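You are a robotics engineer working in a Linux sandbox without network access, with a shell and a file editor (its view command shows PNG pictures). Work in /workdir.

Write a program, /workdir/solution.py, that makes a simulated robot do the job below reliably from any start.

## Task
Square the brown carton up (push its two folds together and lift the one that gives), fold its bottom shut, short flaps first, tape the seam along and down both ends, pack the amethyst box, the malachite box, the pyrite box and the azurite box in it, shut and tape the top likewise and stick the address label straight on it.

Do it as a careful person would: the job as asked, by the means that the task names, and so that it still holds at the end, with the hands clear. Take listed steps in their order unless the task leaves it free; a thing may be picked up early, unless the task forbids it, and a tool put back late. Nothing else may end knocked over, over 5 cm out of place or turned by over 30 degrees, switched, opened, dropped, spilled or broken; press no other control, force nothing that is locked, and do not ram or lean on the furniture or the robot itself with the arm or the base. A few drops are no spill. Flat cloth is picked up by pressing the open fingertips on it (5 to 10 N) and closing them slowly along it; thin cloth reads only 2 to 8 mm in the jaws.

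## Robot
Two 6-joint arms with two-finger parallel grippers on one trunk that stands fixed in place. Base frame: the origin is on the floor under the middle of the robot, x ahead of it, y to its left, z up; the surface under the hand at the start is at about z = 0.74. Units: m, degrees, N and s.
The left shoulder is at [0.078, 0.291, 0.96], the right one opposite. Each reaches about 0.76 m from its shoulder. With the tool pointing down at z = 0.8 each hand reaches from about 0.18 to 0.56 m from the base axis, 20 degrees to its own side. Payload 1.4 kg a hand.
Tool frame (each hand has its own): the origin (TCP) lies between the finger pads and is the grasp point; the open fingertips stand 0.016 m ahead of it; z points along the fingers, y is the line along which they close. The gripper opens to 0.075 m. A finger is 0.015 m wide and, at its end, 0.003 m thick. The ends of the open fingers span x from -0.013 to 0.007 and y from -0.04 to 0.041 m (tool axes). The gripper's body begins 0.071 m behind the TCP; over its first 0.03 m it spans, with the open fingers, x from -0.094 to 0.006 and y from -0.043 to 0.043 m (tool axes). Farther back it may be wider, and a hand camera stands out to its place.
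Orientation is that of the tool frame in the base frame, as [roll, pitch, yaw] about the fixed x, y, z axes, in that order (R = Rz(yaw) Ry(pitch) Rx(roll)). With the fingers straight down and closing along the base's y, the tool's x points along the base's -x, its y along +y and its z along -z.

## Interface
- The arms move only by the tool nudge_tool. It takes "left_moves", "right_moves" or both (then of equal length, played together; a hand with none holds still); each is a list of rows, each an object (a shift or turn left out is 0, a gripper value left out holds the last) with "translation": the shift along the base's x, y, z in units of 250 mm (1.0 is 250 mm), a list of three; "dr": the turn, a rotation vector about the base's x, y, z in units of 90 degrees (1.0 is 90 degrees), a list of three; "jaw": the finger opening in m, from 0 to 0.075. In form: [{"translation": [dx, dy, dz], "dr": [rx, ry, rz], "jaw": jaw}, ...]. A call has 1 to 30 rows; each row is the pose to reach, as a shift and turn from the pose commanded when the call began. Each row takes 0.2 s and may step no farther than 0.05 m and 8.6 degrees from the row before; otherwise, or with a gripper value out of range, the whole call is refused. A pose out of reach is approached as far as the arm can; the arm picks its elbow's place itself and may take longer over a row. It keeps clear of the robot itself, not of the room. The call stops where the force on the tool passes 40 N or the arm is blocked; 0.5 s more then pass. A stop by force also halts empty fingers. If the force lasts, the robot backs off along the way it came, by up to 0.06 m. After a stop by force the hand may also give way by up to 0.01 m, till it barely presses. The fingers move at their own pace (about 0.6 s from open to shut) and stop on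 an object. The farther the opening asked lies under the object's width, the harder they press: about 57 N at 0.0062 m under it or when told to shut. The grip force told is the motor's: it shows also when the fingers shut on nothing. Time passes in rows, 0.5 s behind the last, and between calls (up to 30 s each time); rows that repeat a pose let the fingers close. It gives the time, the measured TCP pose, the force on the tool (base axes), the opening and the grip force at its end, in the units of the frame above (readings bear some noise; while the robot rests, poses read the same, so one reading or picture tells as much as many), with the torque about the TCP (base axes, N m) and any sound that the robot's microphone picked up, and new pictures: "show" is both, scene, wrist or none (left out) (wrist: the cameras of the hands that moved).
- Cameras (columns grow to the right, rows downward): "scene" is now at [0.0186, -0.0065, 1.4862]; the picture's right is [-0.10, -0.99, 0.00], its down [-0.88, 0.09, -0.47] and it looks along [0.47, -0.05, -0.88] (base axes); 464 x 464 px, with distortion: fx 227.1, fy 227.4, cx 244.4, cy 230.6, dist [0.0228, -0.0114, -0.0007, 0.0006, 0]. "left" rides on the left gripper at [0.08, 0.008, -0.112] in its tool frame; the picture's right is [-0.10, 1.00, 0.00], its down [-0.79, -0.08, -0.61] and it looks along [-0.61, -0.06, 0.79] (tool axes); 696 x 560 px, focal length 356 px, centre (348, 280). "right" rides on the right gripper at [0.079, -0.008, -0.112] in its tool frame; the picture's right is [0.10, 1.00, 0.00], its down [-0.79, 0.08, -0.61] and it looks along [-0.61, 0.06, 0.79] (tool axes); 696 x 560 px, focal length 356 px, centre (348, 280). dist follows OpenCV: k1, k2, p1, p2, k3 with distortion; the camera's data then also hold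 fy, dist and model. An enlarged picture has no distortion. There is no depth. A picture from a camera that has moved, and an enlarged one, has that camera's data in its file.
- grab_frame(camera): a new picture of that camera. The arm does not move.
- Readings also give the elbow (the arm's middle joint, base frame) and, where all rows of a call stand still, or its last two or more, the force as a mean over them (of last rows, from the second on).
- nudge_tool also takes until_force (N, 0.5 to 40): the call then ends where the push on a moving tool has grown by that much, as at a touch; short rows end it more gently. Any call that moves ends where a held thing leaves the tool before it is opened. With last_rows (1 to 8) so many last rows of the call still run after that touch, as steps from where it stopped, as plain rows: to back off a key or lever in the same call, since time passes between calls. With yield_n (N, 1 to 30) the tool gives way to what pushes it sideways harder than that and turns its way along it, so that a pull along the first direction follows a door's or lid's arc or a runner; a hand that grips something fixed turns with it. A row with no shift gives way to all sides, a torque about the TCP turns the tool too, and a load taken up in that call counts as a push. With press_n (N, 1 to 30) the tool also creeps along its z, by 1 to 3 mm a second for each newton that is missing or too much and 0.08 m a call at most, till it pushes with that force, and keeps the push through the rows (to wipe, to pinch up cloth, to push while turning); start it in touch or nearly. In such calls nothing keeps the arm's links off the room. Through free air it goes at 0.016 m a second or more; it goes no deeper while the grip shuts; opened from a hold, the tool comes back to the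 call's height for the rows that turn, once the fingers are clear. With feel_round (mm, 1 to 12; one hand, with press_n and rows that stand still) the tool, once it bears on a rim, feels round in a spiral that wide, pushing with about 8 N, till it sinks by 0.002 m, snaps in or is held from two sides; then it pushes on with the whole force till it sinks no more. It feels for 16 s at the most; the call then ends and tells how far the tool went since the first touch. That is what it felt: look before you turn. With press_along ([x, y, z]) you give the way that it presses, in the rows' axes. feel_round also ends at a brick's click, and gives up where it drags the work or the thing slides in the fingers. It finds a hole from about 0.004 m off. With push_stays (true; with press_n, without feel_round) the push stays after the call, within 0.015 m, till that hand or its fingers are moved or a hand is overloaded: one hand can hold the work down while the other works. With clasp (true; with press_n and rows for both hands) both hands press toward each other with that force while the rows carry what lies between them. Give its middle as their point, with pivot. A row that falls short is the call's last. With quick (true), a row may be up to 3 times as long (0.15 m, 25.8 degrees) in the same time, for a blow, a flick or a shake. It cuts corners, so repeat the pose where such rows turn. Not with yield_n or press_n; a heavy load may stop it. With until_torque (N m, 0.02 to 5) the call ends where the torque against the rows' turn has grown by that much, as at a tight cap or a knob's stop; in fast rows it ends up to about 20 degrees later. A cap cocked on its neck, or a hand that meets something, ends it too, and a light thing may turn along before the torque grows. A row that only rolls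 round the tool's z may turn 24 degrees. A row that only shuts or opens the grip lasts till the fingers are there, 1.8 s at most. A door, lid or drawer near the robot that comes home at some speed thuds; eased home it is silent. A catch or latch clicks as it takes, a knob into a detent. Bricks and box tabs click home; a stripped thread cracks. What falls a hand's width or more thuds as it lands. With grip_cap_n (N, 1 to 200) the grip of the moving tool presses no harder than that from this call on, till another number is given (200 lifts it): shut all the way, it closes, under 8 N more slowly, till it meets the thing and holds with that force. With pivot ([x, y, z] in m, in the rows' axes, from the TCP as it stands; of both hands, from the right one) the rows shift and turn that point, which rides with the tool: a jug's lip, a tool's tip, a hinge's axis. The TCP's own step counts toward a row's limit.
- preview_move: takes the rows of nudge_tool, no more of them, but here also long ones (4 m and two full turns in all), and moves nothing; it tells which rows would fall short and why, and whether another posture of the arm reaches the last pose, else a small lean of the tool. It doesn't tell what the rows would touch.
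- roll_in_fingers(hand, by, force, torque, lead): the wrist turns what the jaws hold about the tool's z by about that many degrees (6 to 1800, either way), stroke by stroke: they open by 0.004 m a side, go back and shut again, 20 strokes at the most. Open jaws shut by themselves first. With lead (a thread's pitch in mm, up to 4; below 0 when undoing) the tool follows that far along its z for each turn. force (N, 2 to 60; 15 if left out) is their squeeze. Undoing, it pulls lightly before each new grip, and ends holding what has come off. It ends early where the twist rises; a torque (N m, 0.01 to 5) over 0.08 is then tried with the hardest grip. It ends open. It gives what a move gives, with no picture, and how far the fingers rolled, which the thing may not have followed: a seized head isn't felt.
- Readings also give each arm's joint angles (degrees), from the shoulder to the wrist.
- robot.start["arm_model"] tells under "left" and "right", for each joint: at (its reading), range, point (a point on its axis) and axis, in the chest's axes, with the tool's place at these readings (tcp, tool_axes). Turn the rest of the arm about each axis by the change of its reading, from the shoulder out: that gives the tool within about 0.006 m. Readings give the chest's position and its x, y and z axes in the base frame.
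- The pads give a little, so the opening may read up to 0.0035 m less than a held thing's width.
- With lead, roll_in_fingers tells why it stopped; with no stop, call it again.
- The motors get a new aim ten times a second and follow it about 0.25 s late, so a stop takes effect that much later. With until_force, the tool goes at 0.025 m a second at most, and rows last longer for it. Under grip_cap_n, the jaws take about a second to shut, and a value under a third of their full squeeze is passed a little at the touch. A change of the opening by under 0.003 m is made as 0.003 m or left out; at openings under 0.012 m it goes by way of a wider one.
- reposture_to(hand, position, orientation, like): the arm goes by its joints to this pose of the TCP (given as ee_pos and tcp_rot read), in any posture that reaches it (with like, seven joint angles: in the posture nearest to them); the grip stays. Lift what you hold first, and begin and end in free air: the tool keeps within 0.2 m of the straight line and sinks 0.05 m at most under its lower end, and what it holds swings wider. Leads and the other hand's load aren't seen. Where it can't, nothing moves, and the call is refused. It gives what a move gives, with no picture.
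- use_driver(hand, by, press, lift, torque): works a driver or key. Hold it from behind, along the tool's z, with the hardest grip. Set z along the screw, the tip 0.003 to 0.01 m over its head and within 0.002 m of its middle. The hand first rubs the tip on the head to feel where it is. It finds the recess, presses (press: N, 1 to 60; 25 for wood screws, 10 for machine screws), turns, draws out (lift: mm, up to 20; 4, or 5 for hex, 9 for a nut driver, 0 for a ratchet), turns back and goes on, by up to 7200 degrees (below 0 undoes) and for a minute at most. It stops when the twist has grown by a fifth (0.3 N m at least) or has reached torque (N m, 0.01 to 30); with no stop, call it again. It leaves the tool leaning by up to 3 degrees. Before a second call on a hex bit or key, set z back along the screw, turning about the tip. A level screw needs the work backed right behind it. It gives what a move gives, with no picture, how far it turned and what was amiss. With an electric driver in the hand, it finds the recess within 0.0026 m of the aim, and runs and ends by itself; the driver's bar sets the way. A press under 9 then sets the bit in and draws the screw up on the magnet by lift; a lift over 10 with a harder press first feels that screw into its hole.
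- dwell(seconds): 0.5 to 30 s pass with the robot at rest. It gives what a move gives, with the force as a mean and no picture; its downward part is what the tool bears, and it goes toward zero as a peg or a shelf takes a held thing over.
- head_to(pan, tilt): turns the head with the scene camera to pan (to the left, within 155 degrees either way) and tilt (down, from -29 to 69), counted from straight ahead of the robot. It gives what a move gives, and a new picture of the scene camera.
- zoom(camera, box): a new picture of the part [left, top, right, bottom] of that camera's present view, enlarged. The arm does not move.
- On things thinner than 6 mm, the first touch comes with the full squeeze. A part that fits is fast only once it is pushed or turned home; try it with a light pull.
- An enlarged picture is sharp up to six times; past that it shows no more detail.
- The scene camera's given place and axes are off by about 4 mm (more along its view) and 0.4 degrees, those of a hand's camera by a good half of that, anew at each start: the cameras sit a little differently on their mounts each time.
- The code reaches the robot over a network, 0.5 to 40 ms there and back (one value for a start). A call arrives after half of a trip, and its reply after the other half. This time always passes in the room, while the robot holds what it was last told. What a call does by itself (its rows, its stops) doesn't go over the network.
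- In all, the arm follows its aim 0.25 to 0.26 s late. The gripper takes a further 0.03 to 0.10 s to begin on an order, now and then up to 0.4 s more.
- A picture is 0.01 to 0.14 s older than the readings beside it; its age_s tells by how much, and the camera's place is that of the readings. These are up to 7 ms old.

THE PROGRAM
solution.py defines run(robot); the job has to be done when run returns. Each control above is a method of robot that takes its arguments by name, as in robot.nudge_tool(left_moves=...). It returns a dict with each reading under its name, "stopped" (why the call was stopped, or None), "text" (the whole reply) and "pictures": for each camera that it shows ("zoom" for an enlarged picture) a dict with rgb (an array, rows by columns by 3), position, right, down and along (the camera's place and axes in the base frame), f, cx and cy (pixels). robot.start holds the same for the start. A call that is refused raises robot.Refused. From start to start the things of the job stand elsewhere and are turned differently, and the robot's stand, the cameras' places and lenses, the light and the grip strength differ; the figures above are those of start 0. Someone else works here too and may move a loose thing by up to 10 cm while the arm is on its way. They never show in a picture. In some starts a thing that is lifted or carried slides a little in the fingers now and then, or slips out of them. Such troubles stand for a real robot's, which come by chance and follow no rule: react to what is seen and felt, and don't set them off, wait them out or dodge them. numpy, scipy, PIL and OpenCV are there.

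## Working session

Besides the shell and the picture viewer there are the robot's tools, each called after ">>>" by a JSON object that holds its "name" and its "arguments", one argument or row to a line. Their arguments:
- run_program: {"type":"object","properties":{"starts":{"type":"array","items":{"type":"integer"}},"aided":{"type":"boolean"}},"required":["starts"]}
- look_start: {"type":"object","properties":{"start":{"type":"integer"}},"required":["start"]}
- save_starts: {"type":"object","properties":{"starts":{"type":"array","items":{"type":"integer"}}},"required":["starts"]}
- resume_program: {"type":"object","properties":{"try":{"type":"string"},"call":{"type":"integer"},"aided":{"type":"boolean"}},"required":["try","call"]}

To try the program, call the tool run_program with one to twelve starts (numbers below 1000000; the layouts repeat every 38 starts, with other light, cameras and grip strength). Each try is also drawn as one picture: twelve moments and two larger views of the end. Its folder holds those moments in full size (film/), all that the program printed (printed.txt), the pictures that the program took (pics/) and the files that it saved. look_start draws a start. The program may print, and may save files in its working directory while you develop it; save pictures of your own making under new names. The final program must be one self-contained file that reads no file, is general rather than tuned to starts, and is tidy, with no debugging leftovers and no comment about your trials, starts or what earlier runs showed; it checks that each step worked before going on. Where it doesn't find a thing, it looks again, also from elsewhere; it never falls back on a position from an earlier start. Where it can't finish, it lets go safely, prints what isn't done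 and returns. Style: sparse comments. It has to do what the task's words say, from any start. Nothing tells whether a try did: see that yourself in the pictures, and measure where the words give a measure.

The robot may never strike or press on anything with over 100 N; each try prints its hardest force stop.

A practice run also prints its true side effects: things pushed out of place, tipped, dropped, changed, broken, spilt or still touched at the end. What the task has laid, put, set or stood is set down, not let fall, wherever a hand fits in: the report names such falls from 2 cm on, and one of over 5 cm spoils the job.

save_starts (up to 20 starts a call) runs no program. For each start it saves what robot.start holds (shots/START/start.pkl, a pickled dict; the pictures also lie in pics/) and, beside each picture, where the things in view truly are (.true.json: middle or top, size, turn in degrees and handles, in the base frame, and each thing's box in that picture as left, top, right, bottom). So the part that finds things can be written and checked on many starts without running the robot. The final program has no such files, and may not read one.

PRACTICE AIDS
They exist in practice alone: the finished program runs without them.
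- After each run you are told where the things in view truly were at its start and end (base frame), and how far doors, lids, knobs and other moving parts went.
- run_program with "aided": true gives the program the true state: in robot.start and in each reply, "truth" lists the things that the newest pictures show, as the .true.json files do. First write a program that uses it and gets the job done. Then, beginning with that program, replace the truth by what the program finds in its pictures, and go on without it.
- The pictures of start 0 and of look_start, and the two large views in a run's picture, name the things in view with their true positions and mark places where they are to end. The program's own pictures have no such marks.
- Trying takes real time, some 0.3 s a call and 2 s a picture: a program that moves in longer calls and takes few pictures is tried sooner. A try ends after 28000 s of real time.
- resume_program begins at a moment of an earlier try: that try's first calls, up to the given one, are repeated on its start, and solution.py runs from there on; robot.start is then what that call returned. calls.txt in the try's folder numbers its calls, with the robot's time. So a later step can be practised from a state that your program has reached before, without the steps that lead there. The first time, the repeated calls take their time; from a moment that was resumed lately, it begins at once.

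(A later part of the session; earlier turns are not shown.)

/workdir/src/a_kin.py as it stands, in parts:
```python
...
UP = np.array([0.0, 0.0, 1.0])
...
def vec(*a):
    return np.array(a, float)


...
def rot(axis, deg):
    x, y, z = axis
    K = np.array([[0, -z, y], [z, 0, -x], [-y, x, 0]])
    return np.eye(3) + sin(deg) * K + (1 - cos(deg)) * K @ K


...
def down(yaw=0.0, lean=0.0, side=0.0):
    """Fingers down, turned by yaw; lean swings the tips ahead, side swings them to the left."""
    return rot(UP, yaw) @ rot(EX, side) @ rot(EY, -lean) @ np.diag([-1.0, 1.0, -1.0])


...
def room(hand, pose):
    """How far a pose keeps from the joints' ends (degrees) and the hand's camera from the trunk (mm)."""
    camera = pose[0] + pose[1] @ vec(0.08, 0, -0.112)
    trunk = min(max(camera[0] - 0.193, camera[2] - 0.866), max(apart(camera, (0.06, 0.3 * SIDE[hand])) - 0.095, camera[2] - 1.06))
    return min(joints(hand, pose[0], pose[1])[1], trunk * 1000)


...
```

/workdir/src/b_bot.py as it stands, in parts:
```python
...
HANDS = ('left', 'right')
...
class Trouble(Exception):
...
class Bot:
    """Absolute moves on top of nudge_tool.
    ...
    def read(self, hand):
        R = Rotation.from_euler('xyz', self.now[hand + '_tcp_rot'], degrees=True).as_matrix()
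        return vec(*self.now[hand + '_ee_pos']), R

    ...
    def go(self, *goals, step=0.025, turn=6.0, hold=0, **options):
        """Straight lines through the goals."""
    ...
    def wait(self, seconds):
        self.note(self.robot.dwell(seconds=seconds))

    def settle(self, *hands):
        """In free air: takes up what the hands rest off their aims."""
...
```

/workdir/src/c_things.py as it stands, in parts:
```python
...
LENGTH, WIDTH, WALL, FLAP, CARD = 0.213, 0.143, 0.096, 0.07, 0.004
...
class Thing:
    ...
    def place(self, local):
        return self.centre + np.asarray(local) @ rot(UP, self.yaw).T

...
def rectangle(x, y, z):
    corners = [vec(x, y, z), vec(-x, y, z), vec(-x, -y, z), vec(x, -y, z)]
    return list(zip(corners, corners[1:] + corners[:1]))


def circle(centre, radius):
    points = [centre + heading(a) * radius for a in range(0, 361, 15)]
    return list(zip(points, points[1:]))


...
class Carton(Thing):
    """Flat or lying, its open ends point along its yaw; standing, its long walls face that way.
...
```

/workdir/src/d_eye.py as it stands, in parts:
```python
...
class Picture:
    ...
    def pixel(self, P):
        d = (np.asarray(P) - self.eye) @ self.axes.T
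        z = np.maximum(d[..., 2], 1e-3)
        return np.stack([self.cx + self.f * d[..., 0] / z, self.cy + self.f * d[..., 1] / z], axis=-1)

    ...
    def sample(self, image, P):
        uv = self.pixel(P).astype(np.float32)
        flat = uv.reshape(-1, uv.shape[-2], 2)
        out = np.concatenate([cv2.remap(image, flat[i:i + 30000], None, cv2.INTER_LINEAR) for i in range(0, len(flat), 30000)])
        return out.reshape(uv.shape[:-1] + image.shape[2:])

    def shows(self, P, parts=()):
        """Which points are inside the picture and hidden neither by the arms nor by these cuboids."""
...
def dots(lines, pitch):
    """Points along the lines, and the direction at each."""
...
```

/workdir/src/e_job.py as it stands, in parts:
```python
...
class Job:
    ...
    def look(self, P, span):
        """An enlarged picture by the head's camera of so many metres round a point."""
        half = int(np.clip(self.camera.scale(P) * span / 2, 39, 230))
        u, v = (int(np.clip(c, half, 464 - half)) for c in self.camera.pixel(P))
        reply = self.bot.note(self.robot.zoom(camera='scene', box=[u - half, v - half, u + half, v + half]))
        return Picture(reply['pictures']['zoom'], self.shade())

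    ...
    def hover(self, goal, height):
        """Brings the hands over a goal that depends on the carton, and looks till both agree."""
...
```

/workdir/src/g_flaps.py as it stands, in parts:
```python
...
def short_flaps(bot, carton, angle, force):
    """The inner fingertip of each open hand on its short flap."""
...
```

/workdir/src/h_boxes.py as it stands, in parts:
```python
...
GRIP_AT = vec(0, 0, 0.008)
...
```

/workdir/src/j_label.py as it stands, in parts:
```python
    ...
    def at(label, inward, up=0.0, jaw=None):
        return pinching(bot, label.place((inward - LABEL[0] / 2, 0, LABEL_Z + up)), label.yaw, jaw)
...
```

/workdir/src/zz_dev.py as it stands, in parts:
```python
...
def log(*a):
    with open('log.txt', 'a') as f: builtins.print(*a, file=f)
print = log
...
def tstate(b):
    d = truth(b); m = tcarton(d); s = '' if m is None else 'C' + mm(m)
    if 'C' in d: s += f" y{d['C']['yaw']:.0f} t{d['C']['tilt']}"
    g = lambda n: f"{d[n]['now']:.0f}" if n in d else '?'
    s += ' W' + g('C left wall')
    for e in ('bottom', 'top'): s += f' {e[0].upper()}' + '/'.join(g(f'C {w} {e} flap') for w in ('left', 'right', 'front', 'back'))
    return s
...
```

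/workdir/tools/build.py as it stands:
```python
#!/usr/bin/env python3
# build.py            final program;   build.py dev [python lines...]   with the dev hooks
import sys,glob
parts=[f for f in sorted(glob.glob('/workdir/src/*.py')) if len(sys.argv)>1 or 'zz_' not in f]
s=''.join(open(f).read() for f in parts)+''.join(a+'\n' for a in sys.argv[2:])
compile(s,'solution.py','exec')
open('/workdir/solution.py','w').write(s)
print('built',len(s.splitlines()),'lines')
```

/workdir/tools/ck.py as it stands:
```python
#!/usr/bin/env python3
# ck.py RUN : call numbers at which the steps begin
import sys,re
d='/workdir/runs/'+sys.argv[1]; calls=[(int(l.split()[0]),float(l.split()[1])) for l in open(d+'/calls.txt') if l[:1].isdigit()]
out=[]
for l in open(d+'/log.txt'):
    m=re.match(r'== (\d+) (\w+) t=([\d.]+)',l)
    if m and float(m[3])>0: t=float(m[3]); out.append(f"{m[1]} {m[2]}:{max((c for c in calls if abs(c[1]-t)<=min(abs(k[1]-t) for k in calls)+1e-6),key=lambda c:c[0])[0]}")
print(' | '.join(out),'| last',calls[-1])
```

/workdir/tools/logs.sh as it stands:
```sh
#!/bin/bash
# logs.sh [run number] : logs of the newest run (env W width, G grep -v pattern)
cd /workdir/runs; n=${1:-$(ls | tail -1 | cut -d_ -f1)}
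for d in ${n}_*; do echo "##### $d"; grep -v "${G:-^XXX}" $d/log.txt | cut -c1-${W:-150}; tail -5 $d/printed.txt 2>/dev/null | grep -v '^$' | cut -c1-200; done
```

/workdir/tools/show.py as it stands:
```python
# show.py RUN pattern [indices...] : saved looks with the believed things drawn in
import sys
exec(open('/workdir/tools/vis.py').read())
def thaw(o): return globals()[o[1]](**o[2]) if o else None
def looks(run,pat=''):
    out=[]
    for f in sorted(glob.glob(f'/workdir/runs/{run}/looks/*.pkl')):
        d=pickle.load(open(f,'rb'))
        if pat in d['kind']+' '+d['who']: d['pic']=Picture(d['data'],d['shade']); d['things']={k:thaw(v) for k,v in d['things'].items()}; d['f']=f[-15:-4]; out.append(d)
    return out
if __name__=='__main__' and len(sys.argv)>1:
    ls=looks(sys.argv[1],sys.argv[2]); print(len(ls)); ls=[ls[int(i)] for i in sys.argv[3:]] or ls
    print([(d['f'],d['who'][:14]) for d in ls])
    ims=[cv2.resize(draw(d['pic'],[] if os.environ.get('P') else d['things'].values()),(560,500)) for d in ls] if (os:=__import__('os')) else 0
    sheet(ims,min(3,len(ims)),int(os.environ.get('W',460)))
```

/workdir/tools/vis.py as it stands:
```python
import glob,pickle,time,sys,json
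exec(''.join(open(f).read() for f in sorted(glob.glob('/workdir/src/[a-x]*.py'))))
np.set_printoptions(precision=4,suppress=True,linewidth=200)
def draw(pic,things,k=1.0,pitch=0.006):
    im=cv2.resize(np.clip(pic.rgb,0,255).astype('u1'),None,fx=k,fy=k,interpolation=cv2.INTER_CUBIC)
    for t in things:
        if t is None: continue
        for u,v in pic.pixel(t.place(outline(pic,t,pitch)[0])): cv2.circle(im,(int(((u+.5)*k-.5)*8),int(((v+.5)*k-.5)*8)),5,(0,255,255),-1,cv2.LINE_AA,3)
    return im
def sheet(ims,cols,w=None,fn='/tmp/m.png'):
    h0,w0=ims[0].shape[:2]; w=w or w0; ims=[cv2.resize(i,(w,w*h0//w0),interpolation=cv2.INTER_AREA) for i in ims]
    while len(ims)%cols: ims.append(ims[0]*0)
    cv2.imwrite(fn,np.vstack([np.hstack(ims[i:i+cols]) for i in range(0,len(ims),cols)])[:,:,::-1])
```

>>> {"name": "resume_program", "arguments": {
  "try": "080_start4",
  "call": 109,
  "aided": true
}}

```text
start 4: the program ran to its end; ended at 678 s after 236 calls; force stops 0; side effects: swap azurite is still touched; picture: runs/082_start4/film.png
truly, at the start (base frame, m): brown carton middle [0.43, -0.035, 0.742], turned -90.0 degrees; amethyst box middle [0.335, 0.172, 0.757], turned -85.0 degrees; brown carton inside top [0.387, -0.035, 0.813], turned -90.0 degrees; malachite box middle [0.328, 0.37, 0.757], turned -53.0 degrees; pyrite box middle [0.577, 0.111, 0.757], turned 16.0 degrees; azurite box middle [0.462, 0.319, 0.757], turned -9.0 degrees; address label middle [0.56, 0.22, 0.815], turned -90.0 degrees; brown carton left bottom flap middle [0.35, 0.0, 0.748], turned to 0.0 degrees (shut 90.0, open 0.0); brown carton front bottom flap middle [0.346, -0.035, 0.742], turned to 0.0 degrees (shut 90.0, open 0.0); brown carton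 left wall middle [0.429, 0.0, 0.748], turned to 2.0 degrees (shut 90.0, open 0.0); brown carton back bottom flap middle [0.346, -0.175, 0.751], turned to 0.0 degrees (shut 90.0, open 0.0); brown carton back wall middle [0.43, -0.175, 0.751], turned to 178.0 degrees (shut 90.0, open 0.0); brown carton left top flap middle [0.509, 0.0, 0.748], turned to 0.0 degrees (shut 90.0, open 0.0); brown carton front top flap middle [0.513, -0.035, 0.742], turned to 0.0 degrees (shut 90.0, open 0.0); label feeder middle [0.586, 0.22, 0.777], turned -90.0 degrees; brown carton back top flap middle [0.513, -0.175, 0.751], turned to 0.0 degrees (shut 90.0, open 0.0)
truly, at the end (base frame, m): brown carton middle [0.299, -0.117, 0.79], turned 124.0 degrees; amethyst box middle [0.315, -0.077, 0.78], turned 41.0 degrees; brown carton inside top [0.358, -0.076, 0.748], turned 124.0 degrees; malachite box middle [0.342, -0.12, 0.764], turned 33.0 degrees; pyrite box middle [0.402, -0.072, 0.763], turned -146.0 degrees; azurite box middle [0.354, -0.06, 0.906], turned -145.0 degrees; address label middle [0.56, 0.22, 0.815], turned -90.0 degrees; brown carton back top flap middle [0.414, -0.03, 0.874], turned to -0.9 degrees (shut 90.0, open 0.0); brown carton front top flap middle [0.298, -0.117, 0.874], turned to -1.5 degrees (shut 90.0, open 0.0); brown carton right top flap middle [0.296, 0.015, 0.87], turned to -0.0 degrees (shut 90.0, open 0.0); brown carton left top flap middle [0.417, -0.161, 0.87], turned to 0.0 degrees (shut 90.0, open 0.0); brown carton back wall middle [0.414, -0.03, 0.79], turned to 92.7 degrees (shut 90.0, open 0.0); brown carton right wall middle [0.296, 0.015, 0.79], turned to 87.3 degrees (shut 90.0, open 0.0); brown carton left wall middle [0.417,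 -0.161, 0.79], turned to 87.3 degrees (shut 90.0, open 0.0); brown carton back bottom flap middle [0.384, -0.05, 0.742], turned to 90.3 degrees (shut 90.0, open 0.0); brown carton front bottom flap middle [0.328, -0.096, 0.742], turned to 90.3 degrees (shut 90.0, open 0.0)
truly, parts that move: brown carton left bottom flap turns from 90 (shut) to 0 (open) degrees: 0 at the start, 0 to 99.1 on the way, 90.1 at the end; brown carton front bottom flap turns from 90 (shut) to 0 (open) degrees: 0 at the start, 0 to 90.6 on the way, 90.3 at the end; brown carton left wall turns from 90 (shut) to 0 (open) degrees: 2 at the start, 2 to 87.3 on the way, 87.3 at the end; brown carton back bottom flap turns from 90 (shut) to 0 (open) degrees: 0 at the start, 0 to 90.6 on the way, 90.3 at the end; brown carton back wall turns from 90 (shut) to 0 (open) degrees: 178 at the start, 92.7 to 178 on the way, 92.7 at the end; brown carton left top flap turns from 90 (shut) to 0 (open) degrees: 0 at the start, 0 to 0 on the way, 0 at the end; brown carton front top flap turns from 90 (shut) to 0 (open) degrees: 0 at the start, -6.5 to 3.2 on the way, -1.5 at the end; brown carton back top flap turns from 90 (shut) to 0 (open) degrees: 0 at the start, -1.3 to 2 on the way, -0.9 at the end
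```

```bash
cd /workdir; cat runs/082_start4/log.txt | cut -c1-170; grep "stroke" runs/082_start4/moves.txt | cut -c1-170 | sed -e 's/ e\[[^]]*\]//g' | head -24; python3 tools/ck.py 082_start4
```

```text
resumed /workdir/runs/081_start4/ck_05.pkl
== 5 tape_end t=218.3
   gun 0.76 [16 4 -6] -5
   gun 0.76 [-12 -10 -7] 1
  257 see see_carton<stroke<tape_end<DO [373 -69] y-7 s-3 sc0.58 err[0 -2] C[376 -70 859] y-97 t90 W? B99/99/53/53 T?/-0/?/?
   roller [12 15 0]
  270 see see_carton<stroke<tape_end<DO [373 -68] y-6 s-3 sc0.56 err[-0 -1] C[376 -70 859] y-96 t90 W87 B99/99/91/90 T?/?/0/?
  325 see see_carton<end_is_taped<tape_end<DO [374 -70] y-7 s-3 sc0.47 err  y-97 t90 W? B?/99/?/? T?/-0/?/?
== 6 turn_round t=324.6
  331 see see_carton<hover<turn_round<DO [374 -70] y-7 s-3 sc0.49 err[-0 -3] C[377 -70 859] y-97 t90 W87 B99/99/91/90 T?/?/0/2
  348 see see_carton<turn_round<DO [370 -102] y9 s-3 sc0.50 err[0 -1] C[373 -105 859] y99 t90 W87 B99/?/?/90 T?/?/?/-0
  355 see see_carton<hover<take_by_ends<straig [370 -102] y8 s-3 sc0.51 err[0 -1] C[373 -105 859] y99 t90 W87 B99/99/91/90 T?/-0/0/?
  362 see see_carton<straighten<turn_round<DO [369 -66] y2 s0 sc0.46 err[0 1] C[372 -70 859] y92 t90 W87 B99/99/91/90 T0/-0/?/?
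== 7 tape_end t=362.4
   gun 0.77 [-5 -0 -6] 1
  384 see see_carton<stroke<tape_end<DO [369 -66] y2 s0 sc0.45 err[0 0] C[372 -70 859] y92 t90 W87 B99/99/91/90 T0/?/?/?
   roller [11 5 0]
  397 see see_carton<stroke<tape_end<DO [371 -66] y2 s0 sc0.45 err[1 1] C[373 -70 859] y92 t90 W87 B99/99/91/90 T?/-0/?/?
  451 see see_carton<end_is_taped<tape_end<DO [370 -66] y2 s0 sc0.44 err[1 1] C[372 -70 859] y92 t90 W87 B99/?/?/? T0/?/?/?
== 8 turn_upright t=451.0
  456 see see_carton<hover<take_by_ends<tip_ov [370 -66] y2 s0 sc0.42 err[1 1] C[372 -70 859] y92 t90 W87 B99/99/91/91 T0/-0/?/?
  471 see see_carton<tip_over<turn_upright<DO [371 -67] y2 s0 sc0.56 err[-1 1] C[375 -71 814] y92 t0 W87 B98/99/90/91 T0/-0/?/-1
  476 see see_carton<hover<take_by_ends<tip_ov [371 -67] y2 s0 sc0.60 err[-1 1] C[375 -71 814] y92 t0 W87 B98/99/90/91 T0/-0/?/-1
  489 see see_carton<tip_over<turn_upright<DO [368 -69] y2 s0 sc0.53 err[-1 -3] C[372 -70 790] y90 t90 W87 B97/98/?/90 T0/-0/1/-1
== 9 pack t=489.0
  492 see see_carton<hover<take_by_ends<straig [368 -69] y2 s0 sc0.51 err[-1 -3] C[372 -70 790] y90 t90 W87 B97/98/90/? T0/-0/1/-1
  501 see see_carton<straighten<pack<DO [373 -69] y29 s0 sc0.48 err[1 -2] C[375 -71 790] y118 t90 W87 B97/98/90/? T0/-0/1/?
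   stow (0.031, -1) 0.4 [-8 -1 6] -1
   at [-39 -32 780]
  541 see see_carton<pack<DO [370 -71] y29 s0 sc0.48 err  y117 t90 W87 B?/?/?/? T0/?/1/?
   stow (-0.031, -1) 0.34 [-10 -3 4] 3
   at [-39 31 782]
  580 see see_carton<pack<DO [354 -70] y36 s0 sc0.44 err  y124 t90 W87 B?/?/?/? T0/?/-1/?
   stow (0.031, 1) 0.37 [-5 3 3] 0
   at [40 -31 779]
  620 see see_carton<pack<DO [355 -70] y36 s0 sc0.44 err  y124 t90 W87 B?/?/?/? T0/?/-1/?
   stow (-0.031, 1) 0.35 [-16 -25 -15] 0
   at [17 26 842]
   stow (-0.031, 1) 0.36 [-18 -33 -21] -1
   at [20 32 847]
   stow (-0.031, 1) 0.34 [-17 -32 -20] 0
   at [19 29 846]
  TROUBLE a box does not go into the carton
FAILED Trouble('a box does not go into the carton')
C[356 -74 790] y124 t90 W87 B?/?/90/90 T0/-0/-2/-1
257 travel<travel<stroke<tape_end< r[356 -332 1151] w22 R[212 -1 51] C[376 -70 859] y-97 t90 W? B99/99/53/53 T?/-0/?/? 
257 travel<travel<stroke<tape_end< r[356 -332 1151] w22 R[212 -1 51] C[376 -70 859] y-97 t90 W? B99/99/53/53 T?/-0/?/? 
259 stroke<tape_end<DO r[362 -287 1062] w22 R[168 2 -39] C[376 -70 859] y-97 t90 W? B99/99/53/53 T?/-0/0/? 
264 travel<travel<stroke<tape_end< l[373 -55 978] w60 R[168 2 -39] C[376 -70 859] y-97 t90 W? B99/99/53/53 T?/-0/0/? 
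265 settle<stroke<tape_end<DO l[376 -59 984] w60 R[168 2 -39] C[376 -70 859] y-97 t90 W? B99/99/53/53 T?/-0/0/? 
270 stroke<tape_end<DO l[371 -53 913] w37 R[168 2 -39] C[376 -70 859] y-96 t90 W? B99/99/91/90 T?/-0/0/? 
272 bring<stroke<tape_end<DO r[377 -243 1054] w22 l[370 -53 913] w37 R[122 10 -46] C[376 -70 859] y-96 t90 W87 B99/99/91/90 T?/?/0/? 
274 stroke<tape_end<DO r[379 -227 1054] w22 l[369 -57 914] w37 R[107 9 -47] C[377 -70 859] y-96 t90 W87 B99/99/91/90 T?/?/-0/? 
277 stroke<tape_end<DO r[378 -226 1095] w22 l[369 -57 914] w37 R[107 6 -5] C[377 -70 859] y-96 t90 W87 B99/99/91/90 T?/?/-0/? 
280 stroke<tape_end<DO r[380 -228 1140] w22 l[370 -54 913] w37 R[106 14 40] C[377 -70 859] y-96 t90 W87 B99/99/91/90 T?/?/-0/? 
280 bring<stroke<tape_end<DO r[383 -202 1131] w22 l[370 -54 913] w37 R[79 12 31] C[377 -70 859] y-97 t90 W87 B99/99/91/90 T?/?/-0/? 
283 stroke<tape_end<DO r[382 -202 1122] w22 l[370 -54 913] w37 R[78 12 22] C[377 -70 859] y-97 t90 W87 B99/99/91/90 T?/?/-0/? 
286 stroke<tape_end<DO r[389 -136 1121] w22 l[370 -55 913] w37 R[10 13 22] C[377 -70 859] y-97 t90 W87 B99/99/91/90 T?/?/-0/? 
289 stroke<tape_end<DO l[374 -60 948] w37 R[10 13 22] C[377 -70 859] y-97 t90 W87 B99/99/91/90 T?/?/-0/? 
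294 travel<travel<park<stroke<tape l[140 484 933] w37 R[10 13 22] C[377 -70 859] y-96 t90 W87 B99/99/91/90 T?/-0/?/? 
297 stroke<tape_end<DO r[398 -68 1122] w22 R[-54 15 21] C[377 -70 859] y-96 t90 W87 B99/99/91/90 T?/?/0/? 
299 stroke<tape_end<DO r[394 -85 1154] w22 R[-38 11 54] C[377 -70 859] y-97 t90 W87 B99/99/91/90 T?/-0/?/? 
302 stroke<tape_end<DO r[371 -305 1166] w22 R[184 14 65] C[377 -70 859] y-97 t90 W87 B99/99/91/90 T?/-0/?/? 
384 travel<travel<stroke<tape_end< r[391 -327 1153] w22 R[210 4 53] C[372 -70 859] y92 t90 W87 B99/99/91/90 T0/?/?/? 
386 stroke<tape_end<DO r[390 -282 1060] w22 R[165 3 -40] C[372 -70 859] y92 t90 W87 B99/99/91/90 T0/?/0/? 
391 travel<travel<stroke<tape_end< l[365 -53 982] w60 R[164 4 -40] C[372 -70 859] y92 t90 W87 B99/99/91/90 T?/?/0/-0 
392 settle<stroke<tape_end<DO l[369 -57 982] w60 R[164 4 -40] C[372 -70 859] y92 t90 W87 B99/99/91/90 T?/?/0/-0 
397 stroke<tape_end<DO l[364 -42 912] w37 R[164 4 -40] C[373 -70 859] y92 t90 W87 B99/99/91/90 T?/?/2/-1 
398 bring<stroke<tape_end<DO r[400 -247 1053] w22 l[364 -42 912] w37 R[130 14 -48] C[374 -70 859] y92 t90 W87 B99/99/91/90 T?/-0/?/? 
5 tape_end:109 | 6 turn_round:161 | 7 tape_end:181 | 8 turn_upright:218 | 9 pack:241 | last (345, 677.6)
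```

View /workdir/runs/082_start4/film.png

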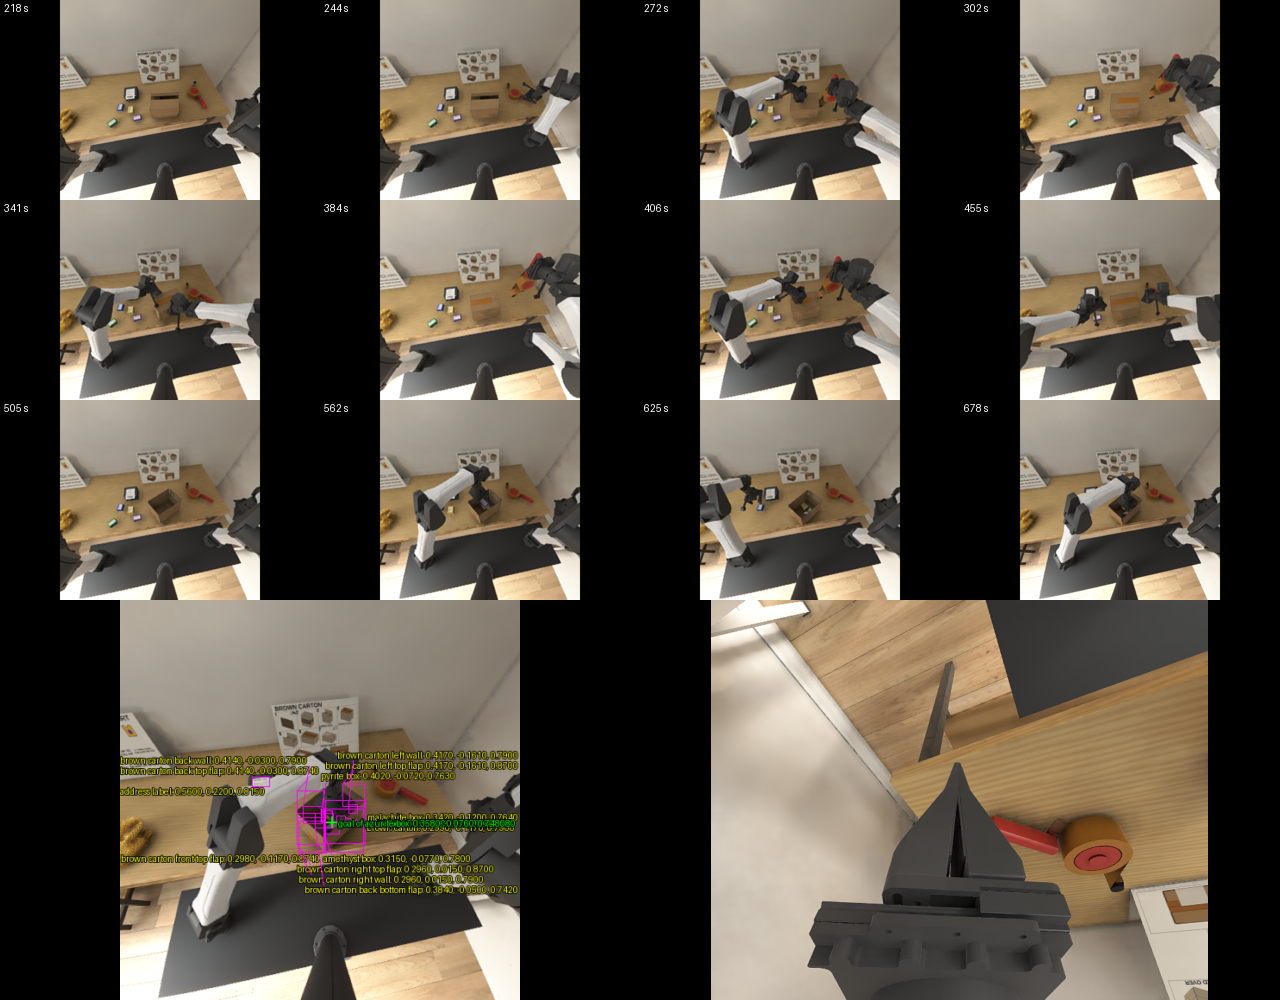

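```bash
cd /workdir && cat > /tmp/v.py <<'E'
import sys; sys.argv=sys.argv[:1]
exec(open('/workdir/tools/show.py').read())
ls=looks('082_start4','end_is_taped'); print([(d['f'],d['kind']) for d in ls])
ims=[cv2.resize(d['pic'].rgb.astype('u1'),(560,500)) for d in ls]
sheet(ims,2,560)
E
python3 /tmp/v.py
```

```text
[('00321.0_005', 'right'), ('00324.6_006', 'scene'), ('00447.4_015', 'right'), ('00451.0_016', 'scene')]
```

View /tmp/m.png

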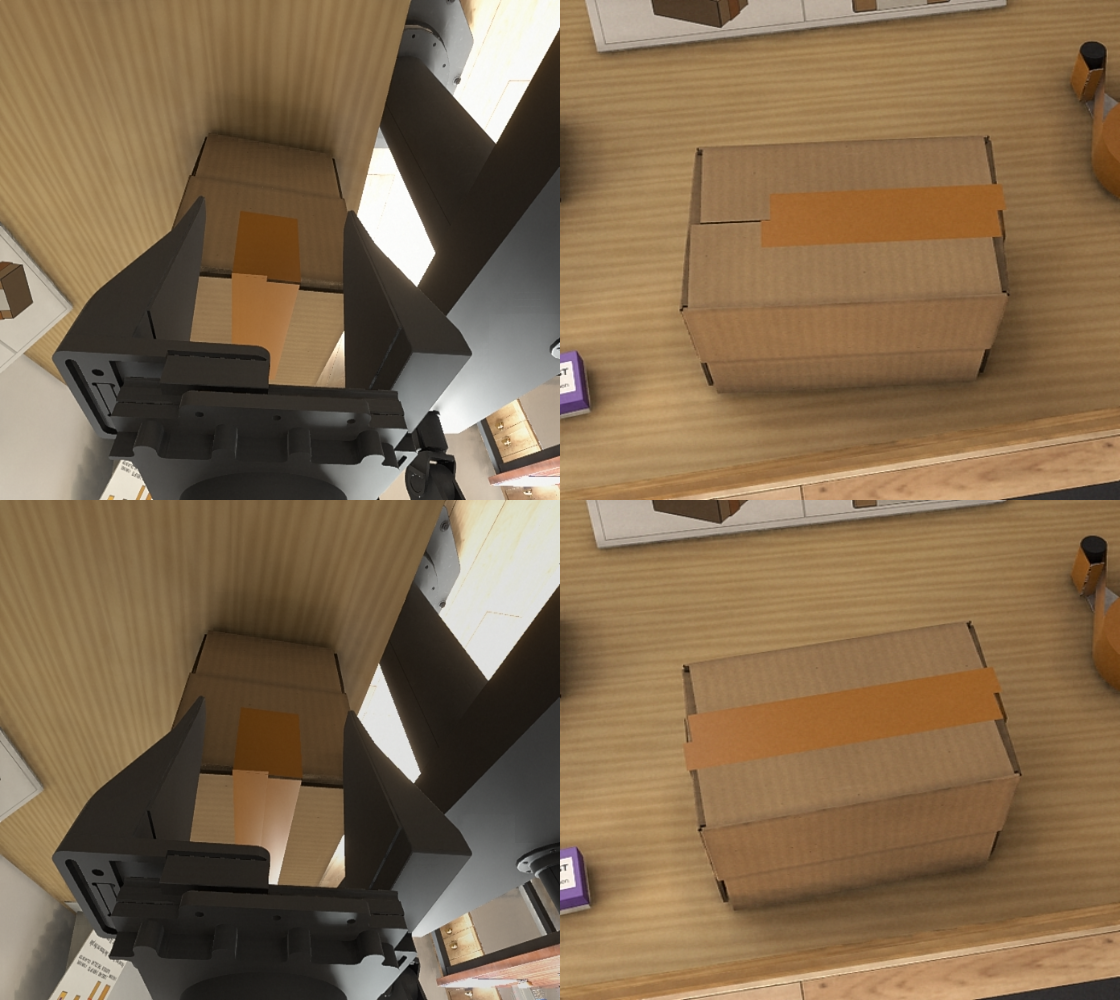

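```bash
cd /workdir && cat > /tmp/v.py <<'E'
import sys; sys.argv=sys.argv[:1]
exec(open('/workdir/tools/show.py').read())
ls=[d for d in looks('082_start4','') if float(d['f'][:7])>505 and ('stow' in d['who'] or d['who'].startswith('see_carton<pack'))]; print([(d['f'],d['kind'],d['who'][:9]) for d in ls])
ims=[cv2.resize(draw(d['pic'],[d['things']['carton']]),(420,360)) for d in ls[:12]]
sheet(ims,3,420)
E
python3 /tmp/v.py; grep "stow" runs/082_start4/moves.txt | cut -c1-110 | sed -n 1,16p
```

```text
[('00524.5_027', 'left', 'stow<pack'), ('00535.0_028', 'left', 'stow<pack'), ('00540.7_029', 'scene', 'see_carto'), ('00562.9_031', 'left', 'stow<pack'), ('00574.6_032', 'left', 'stow<pack'), ('00579.7_033', 'scene', 'see_carto'), ('00603.4_035', 'left', 'stow<pack'), ('00614.6_036', 'left', 'stow<pack'), ('00620.5_037', 'scene', 'see_carto'), ('00643.2_039', 'left', 'stow<pack'), ('00655.1_040', 'left', 'stow<pack'), ('00667.2_041', 'left', 'stow<pack')]
524 travel<travel<stow<pack<DO l[367 -108 949] e[-1 1 -6] w46  C[375 -71 790] y118 t90 W87 B97/?/90/90 T0/-0/1
524 settle<stow<pack<DO l[368 -109 949] e[-0 -0 -5] w46  C[375 -71 790] y118 t90 W87 B97/?/90/90 T0/-0/1/-1 
527 stow<pack<DO l[352 -114 842] e[1 -0 2] w46  C[375 -71 790] y118 t90 W87 B97/?/90/90 T0/-0/1/-1 
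530 stow<pack<DO l[349 -115 780] e[0 -0 6] w46  C[374 -72 790] y117 t90 W87 B97/98/90/90 T0/?/1/-1 
532 grip<stow<pack<DO l[349 -115 780] e[0 -0 7] w54  C[374 -72 790] y117 t90 W87 B91/97/90/90 T0/?/1/-1 
535 stow<pack<DO l[358 -112 958] e[-1 -2 -2] w54  C[374 -72 790] y117 t90 W87 B91/?/90/? T0/-0/1/-1 
562 travel<travel<stow<pack<DO l[332 -52 950] e[-2 4 -4] w46  C[374 -72 790] y117 t90 W87 B?/97/90/? T0/-0/1/-
563 settle<stow<pack<DO l[334 -59 954] e[-0 -3 0] w46  C[374 -72 790] y117 t90 W87 B?/97/90/? T0/-0/1/-1 
566 stow<pack<DO l[320 -69 842] e[4 -4 4] w45  C[359 -73 790] y124 t90 W? B?/97/90/90 T0/-0/-1/-1 
566 settle<stow<pack<DO l[317 -66 837] e[2 -1 -1] w45  C[359 -73 790] y124 t90 W? B?/97/90/90 T0/-0/-1/-1 
569 stow<pack<DO l[313 -67 780] e[-0 0 8] w45  C[356 -73 790] y124 t90 W? B91/90/90/90 T?/-0/-1/-1 
571 grip<stow<pack<DO l[313 -66 781] e[0 1 9] w54  C[356 -73 790] y124 t90 W? B91/90/90/90 T?/-0/-1/-1 
575 stow<pack<DO l[319 -62 952] e[-4 -1 -6] w54  C[356 -74 790] y124 t90 W87 B?/90/90/? T0/-0/-1/-1 
603 travel<travel<stow<pack<DO l[386 -80 948] e[-6 2 -6] w46  C[356 -74 790] y124 t90 W87 B90/?/?/90 T0/-0/-1/
603 travel<travel<stow<pack<DO l[386 -80 948] e[-6 2 -6] w46  C[356 -74 790] y124 t90 W87 B90/?/?/90 T0/-0/-1/
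603 settle<stow<pack<DO l[392 -83 955] e[0 -1 1] w46  C[356 -74 790] y124 t90 W87 B90/?/?/90 T0/-0/-1/-1 
```

View /tmp/m.png

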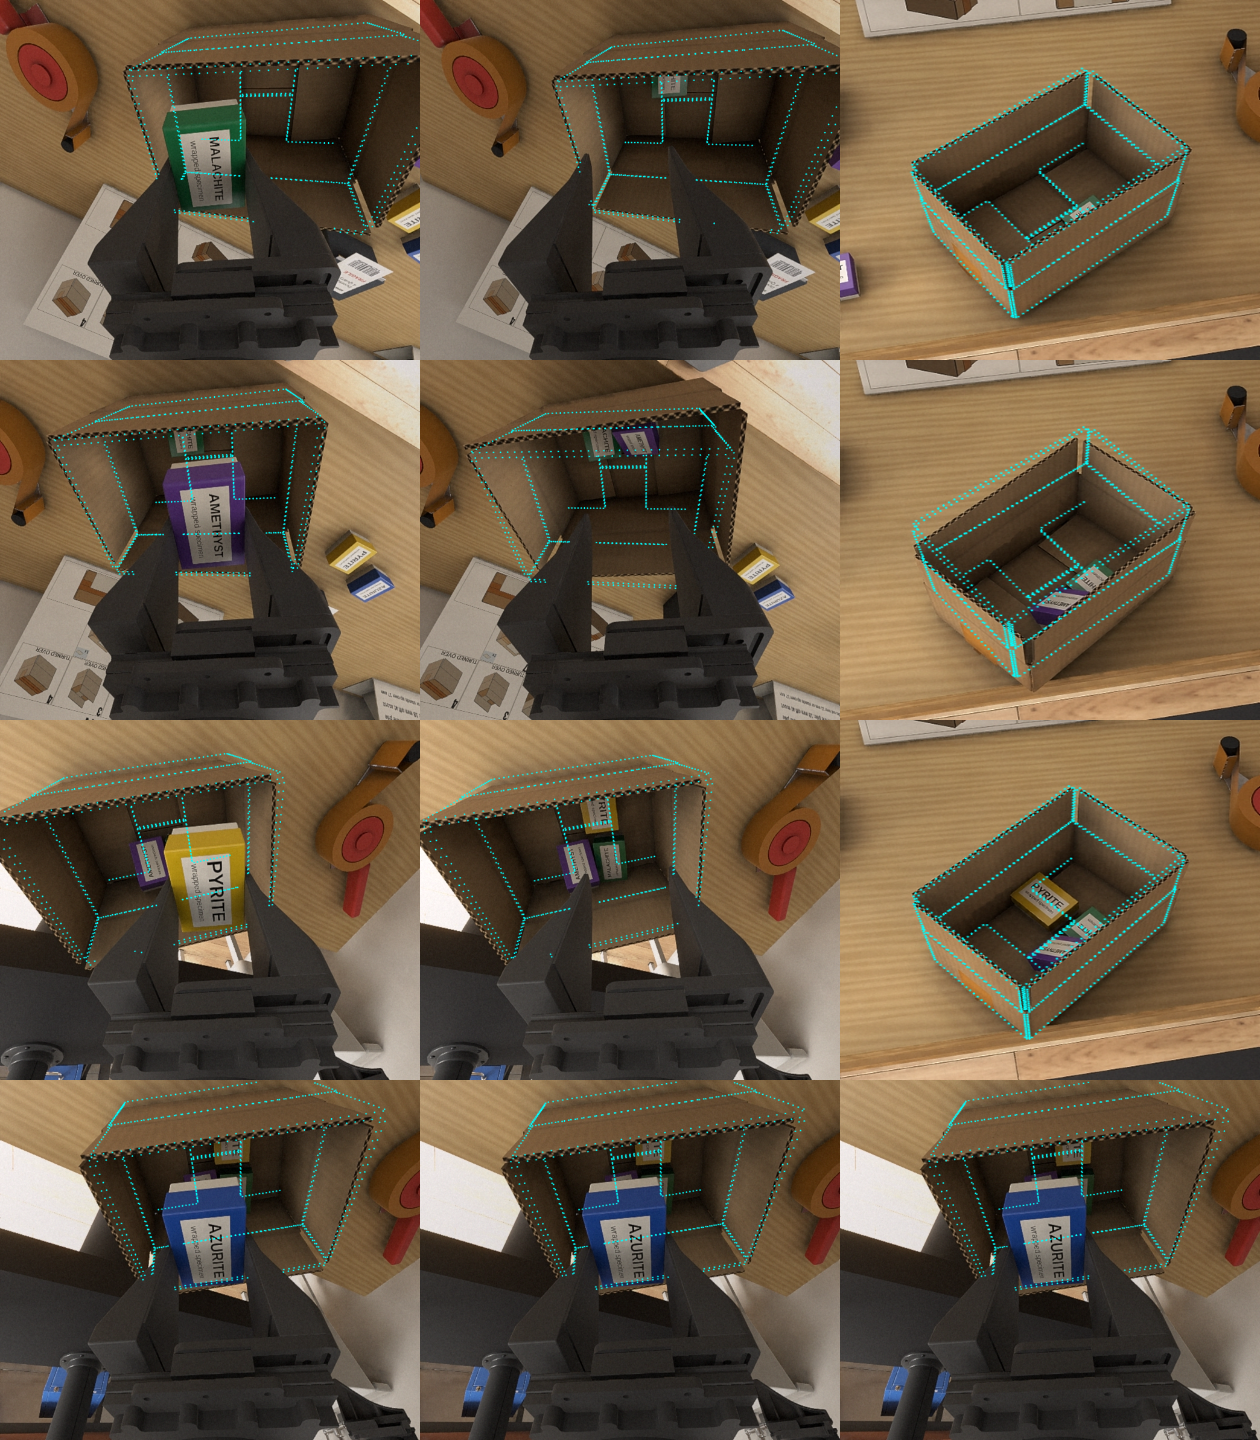

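```bash
cd /workdir && cat > /tmp/x.py <<'E'
def creep(job):
    bot = job.bot
    job.hover(lambda: short_flaps(bot, job.carton, -25, 0), 0.03)
    carton = job.carton
    bot.go(short_flaps(bot, carton, -20, 0)); bot.settle(*HANDS)
    bot.go(*[short_flaps(bot, carton, a, f) for a, f in ((-5, 0), (5, 2), (20, 3.5), (40, 4), (60, 4.5), (80, 4.5), (100, 4), (125, 4))], step=0.01)
    for hold in (10, 20, 30, 60, 120):
        bot.go(*[short_flaps(bot, carton, a, 4) for a in (100, 125, 132)], step=0.01)
        for k in range(int(np.ceil(hold / 30))): bot.wait(min(hold, 30))
        job.look(carton.at(), 0.4); log('held', hold, tstate(bot))
        bot.go(*[short_flaps(bot, carton, a, 0) for a in (110, 90, 70, 50)], step=0.008)
        job.look(carton.at(), 0.4); log('  free', tstate(bot))
        bot.wait(15); job.look(carton.at(), 0.4); log('  15 s', tstate(bot))
    raise Trouble('done')
STEPS = STEPS[:4] + (creep,)
E
python3 tools/build.py dev "$(cat /tmp/x.py)"
```

```text
built 1883 lines
```

>>> {"name": "resume_program", "arguments": {
  "try": "080_start4",
  "call": 73,
  "aided": true
}}

```text
start 4: the program ran to its end; ended at 494 s after 45 calls; force stops 0; side effects: none; picture: runs/083_start4/film.png
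truly, at the start (base frame, m): brown carton middle [0.43, -0.035, 0.742], turned -90.0 degrees; amethyst box middle [0.335, 0.172, 0.757], turned -85.0 degrees; brown carton inside top [0.387, -0.035, 0.813], turned -90.0 degrees; malachite box middle [0.328, 0.37, 0.757], turned -53.0 degrees; pyrite box middle [0.577, 0.111, 0.757], turned 16.0 degrees; azurite box middle [0.462, 0.319, 0.757], turned -9.0 degrees; address label middle [0.56, 0.22, 0.815], turned -90.0 degrees; brown carton left bottom flap middle [0.35, 0.0, 0.748], turned to 0.0 degrees (shut 90.0, open 0.0); brown carton front bottom flap middle [0.346, -0.035, 0.742], turned to 0.0 degrees (shut 90.0, open 0.0); brown carton left wall middle [0.429, 0.0, 0.748], turned to 2.0 degrees (shut 90.0, open 0.0); brown carton back bottom flap middle [0.346, -0.175, 0.751], turned to 0.0 degrees (shut 90.0, open 0.0); brown carton back wall middle [0.43, -0.175, 0.751], turned to 178.0 degrees (shut 90.0, open 0.0); brown carton left top flap middle [0.509, 0.0, 0.748], turned to 0.0 degrees (shut 90.0, open 0.0); brown carton front top flap middle [0.513, -0.035, 0.742], turned to 0.0 degrees (shut 90.0, open 0.0); label feeder middle [0.586, 0.22, 0.777], turned -90.0 degrees; brown carton back top flap middle [0.513, -0.175, 0.751], turned to 0.0 degrees (shut 90.0, open 0.0)
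truly, at the end (base frame, m): brown carton middle [0.305, -0.069, 0.859], turned -90.0 degrees; amethyst box middle [0.335, 0.172, 0.757], turned -85.0 degrees; brown carton inside top [0.377, -0.068, 0.901], turned -90.0 degrees; malachite box middle [0.328, 0.37, 0.757], turned -53.0 degrees; pyrite box middle [0.419, 0.227, 0.757], turned -2.0 degrees; azurite box middle [0.462, 0.319, 0.757], turned -9.0 degrees; address label middle [0.56, 0.22, 0.815], turned -90.0 degrees; brown carton left bottom flap middle [0.375, 0.001, 0.905], turned to 86.9 degrees (shut 90.0, open 0.0); brown carton right bottom flap middle [0.378, -0.142, 0.906], turned to 86.0 degrees (shut 90.0, open 0.0); brown carton left wall middle [0.376, 0.037, 0.859], turned to 88.1 degrees (shut 90.0, open 0.0); brown carton right wall middle [0.378, -0.177, 0.859], turned to 88.1 degrees (shut 90.0, open 0.0); brown carton front bottom flap middle [0.305, -0.069, 0.943], turned to 0.0 degrees (shut 90.0, open 0.0); brown carton back bottom flap middle [0.449, -0.072, 0.943], turned to 0.0 degrees (shut 90.0, open 0.0); brown carton left top flap middle [0.376, 0.037, 0.779], turned to 0.0 degrees (shut 90.0, open 0.0); brown carton right top flap middle [0.378, -0.177, 0.779], turned to -0.0 degrees (shut 90.0, open 0.0); brown carton back wall middle [0.449, -0.072, 0.859], turned to 91.9 degrees (shut 90.0, open 0.0)
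truly, parts that move: brown carton left bottom flap turns from 90 (shut) to 0 (open) degrees: 0 at the start, 0 to 143.4 on the way, 86.9 at the end; brown carton front bottom flap turns from 90 (shut) to 0 (open) degrees: 0 at the start, 0 to 0 on the way, 0 at the end; brown carton left wall turns from 90 (shut) to 0 (open) degrees: 2 at the start, 2 to 135 on the way, 88.1 at the end; brown carton back bottom flap turns from 90 (shut) to 0 (open) degrees: 0 at the start, 0 to 0 on the way, 0 at the end; brown carton back wall turns from 90 (shut) to 0 (open) degrees: 178 at the start, 45 to 178 on the way, 91.9 at the end; brown carton left top flap turns from 90 (shut) to 0 (open) degrees: 0 at the start, 0 to 0 on the way, 0 at the end; brown carton front top flap turns from 90 (shut) to 0 (open) degrees: 0 at the start, 0 to 0.3 on the way, 0.3 at the end; brown carton back top flap turns from 90 (shut) to 0 (open) degrees: 0 at the start, 0 to 0.6 on the way, 0.6 at the end
```

```bash
cd /workdir && tools/logs.sh
```

```text
##### 083_start4
resumed /workdir/runs/080_start4/ck_04.pkl
== 4 creep t=136.7
  138 see see_carton<hover<creep<DO [374 -70] y0 s0 sc0.53 err[1 -3] C[376 -70 859] y-90 t90 W91 B0/-0/0/0 T0/-0/?/?
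held 10 C[375 -70 859] y-90 t90 W88 B139/137/0/? T0/-0/0/?
  free C[376 -70 859] y-90 t90 W88 B83/82/0/0 T0/-0/?/?
  15 s C[376 -70 859] y-90 t90 W88 B83/82/0/0 T0/-0/?/?
held 20 C[376 -70 859] y-90 t90 W88 B142/140/0/? T0/-0/0/?
  free C[376 -70 859] y-90 t90 W88 B86/85/0/0 T0/-0/?/?
  15 s C[376 -70 859] y-90 t90 W88 B86/85/0/0 T0/-0/?/?
held 30 C[376 -70 859] y-90 t90 W88 B141/141/0/? T0/-0/0/?
  free C[376 -70 859] y-90 t90 W88 B86/85/0/0 T0/-0/?/?
  15 s C[376 -70 859] y-90 t90 W88 B86/85/0/0 T0/-0/?/?
held 60 C[376 -70 859] y-90 t90 W88 B143/142/0/? T0/-0/0/?
  free C[376 -70 859] y-90 t90 W88 B86/86/0/0 T0/-0/?/?
  15 s C[376 -70 859] y-90 t90 W88 B86/86/0/0 T0/-0/?/?
held 120 C[376 -70 859] y-90 t90 W88 B143/142/0/? T0/-0/0/?
  free C[377 -70 859] y-90 t90 W88 B87/86/0/0 T0/-0/?/?
  15 s C[377 -70 859] y-90 t90 W88 B87/86/0/0 T0/-0/?/?
  TROUBLE done
FAILED Trouble('done')
C[377 -70 859] y-90 t90 W88 B87/86/0/0 T0/-0/?/?
```

```bash
cd /workdir && cat > /tmp/v.py <<'E'
import sys; sys.argv=sys.argv[:1]
exec(open('/workdir/tools/show.py').read())
class B:
    offset={h:np.zeros(3) for h in HANDS}
    pose=Bot.pose
for x,y in ((0.34,-0.07),(0.37,-0.07),(0.37,-0.11),(0.40,-0.07),(0.42,-0.04),(0.44,-0.05),(0.44,0),(0.34,-0.13)):
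  o=[]
  for yaw in (30,45):
    c=Carton(vec(x,y,0),yaw,'upright')
    for row in (-1,1):
      for s in (-0.05,0.025,0.05):
        w=[]
        for h,a in ((0.96,0.012),(0.776,0.042)):
          for side in range(0,40,2):
            if room('left',B().pose('left',c.at(s,a*row,h-c.hinge),rot(c.ahead,-side)@down(c.yaw-90*(1+row),0),None,GRIP_AT))>5: break
          w.append(side)
        o.append('%d/%d'%tuple(w))
      o.append('|')
  print(x,y,*o)
def fit_rim(pic, carton):
    log=np.log(pic.rgb[...,1]+4)
    fine=np.abs(cv2.GaussianBlur(log,(0,0),0.8)-cv2.GaussianBlur(log,(0,0),3))
    rough=cv2.GaussianBlur(fine/(fine+0.15),(0,0),2.5)
    points=dots(rectangle(WIDTH/2,LENGTH/2,carton.hinge+FLAP-0.002),0.008)[0]
    points=points[pic.shows(carton.place(points))]
    for step,n in ((0.003,7),(0.001,3)):
        line=np.arange(-n,n+1)*step
        shifts=np.stack(np.meshgrid(line,line,line[n-3:n+4]*1.5),axis=-1).reshape(-1,3)
        yaws=carton.yaw+np.arange(-4,5)*step*600
        scores=np.array([pic.sample(rough,carton.centre+points@rot(UP,a).T+shifts[:,None]).mean(axis=1) for a in yaws])
        i,j=np.unravel_index(scores.argmax(),scores.shape)
        carton=replace(carton,centre=carton.centre+shifts[j],yaw=yaws[i])
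    return carton,scores[i,j],rough
ls=[d for d in looks('082_start4','stow')]
ims=[]
for d in ls[:7]:
    c=d['things']['carton']; t=time.time(); f,sc,r=fit_rim(d['pic'],c); dd=f.centre-c.centre
    print(d['f'],round(sc,2),'right %.0f ahead %.0f z %.0f yaw %.1f'%(dd@c.right*1e3,dd@c.ahead*1e3,dd[2]*1e3,f.yaw-c.yaw),round(time.time()-t,2))
    im=d['pic'].rgb.astype('u1').copy()
    for u,v in d['pic'].pixel(f.place(dots(rectangle(WIDTH/2,LENGTH/2,c.hinge+FLAP-0.002),0.006)[0])): cv2.circle(im,(int(u),int(v)),2,(0,255,255),-1)
    ims.append(im)
sheet([ims[i] for i in (0,2,4,6)],2,480)
E
python3 /tmp/v.py
```

```text
0.34 -0.07 2/0 10/0 14/0 | 0/0 8/0 12/0 | 0/0 8/0 12/0 | 2/0 10/0 14/0 |
0.37 -0.07 4/0 12/0 18/4 | 2/0 10/0 16/4 | 2/0 12/0 16/4 | 2/0 12/0 18/4 |
0.37 -0.11 6/0 18/4 24/10 | 6/0 18/4 22/10 | 6/0 16/4 22/10 | 6/0 18/4 24/10 |
0.4 -0.07 6/0 18/2 22/8 | 4/0 14/2 20/8 | 4/0 16/2 20/8 | 4/0 16/2 20/8 |
0.42 -0.04 6/0 16/0 22/6 | 4/0 12/0 18/6 | 4/0 14/0 20/6 | 4/0 14/0 18/6 |
0.44 -0.05 8/0 22/6 26/12 | 6/0 16/6 22/10 | 6/0 18/6 24/12 | 6/0 18/6 24/10 |
0.44 0 4/0 14/0 20/4 | 2/38 10/0 14/2 | 4/0 12/0 18/4 | 2/0 12/0 16/4 |
0.34 -0.13 6/0 18/4 24/10 | 6/0 18/4 22/10 | 6/0 16/4 22/10 | 8/0 20/4 24/10 |
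00524.5_027 0.52 right -2 ahead -3 z 5 yaw -0.6 0.04
00535.0_028 0.51 right -3 ahead -4 z 5 yaw -0.6 0.05
00562.9_031 0.49 right -2 ahead -2 z 3 yaw -1.2 0.06
00574.6_032 0.47 right -11 ahead -17 z 3 yaw 6.0 0.06
00603.4_035 0.43 right -6 ahead 0 z 2 yaw 0.0 0.06
00614.6_036 0.42 right -5 ahead -2 z 3 yaw 0.0 0.06
00643.2_039 0.47 right -8 ahead -0 z 2 yaw -0.6 0.06
```

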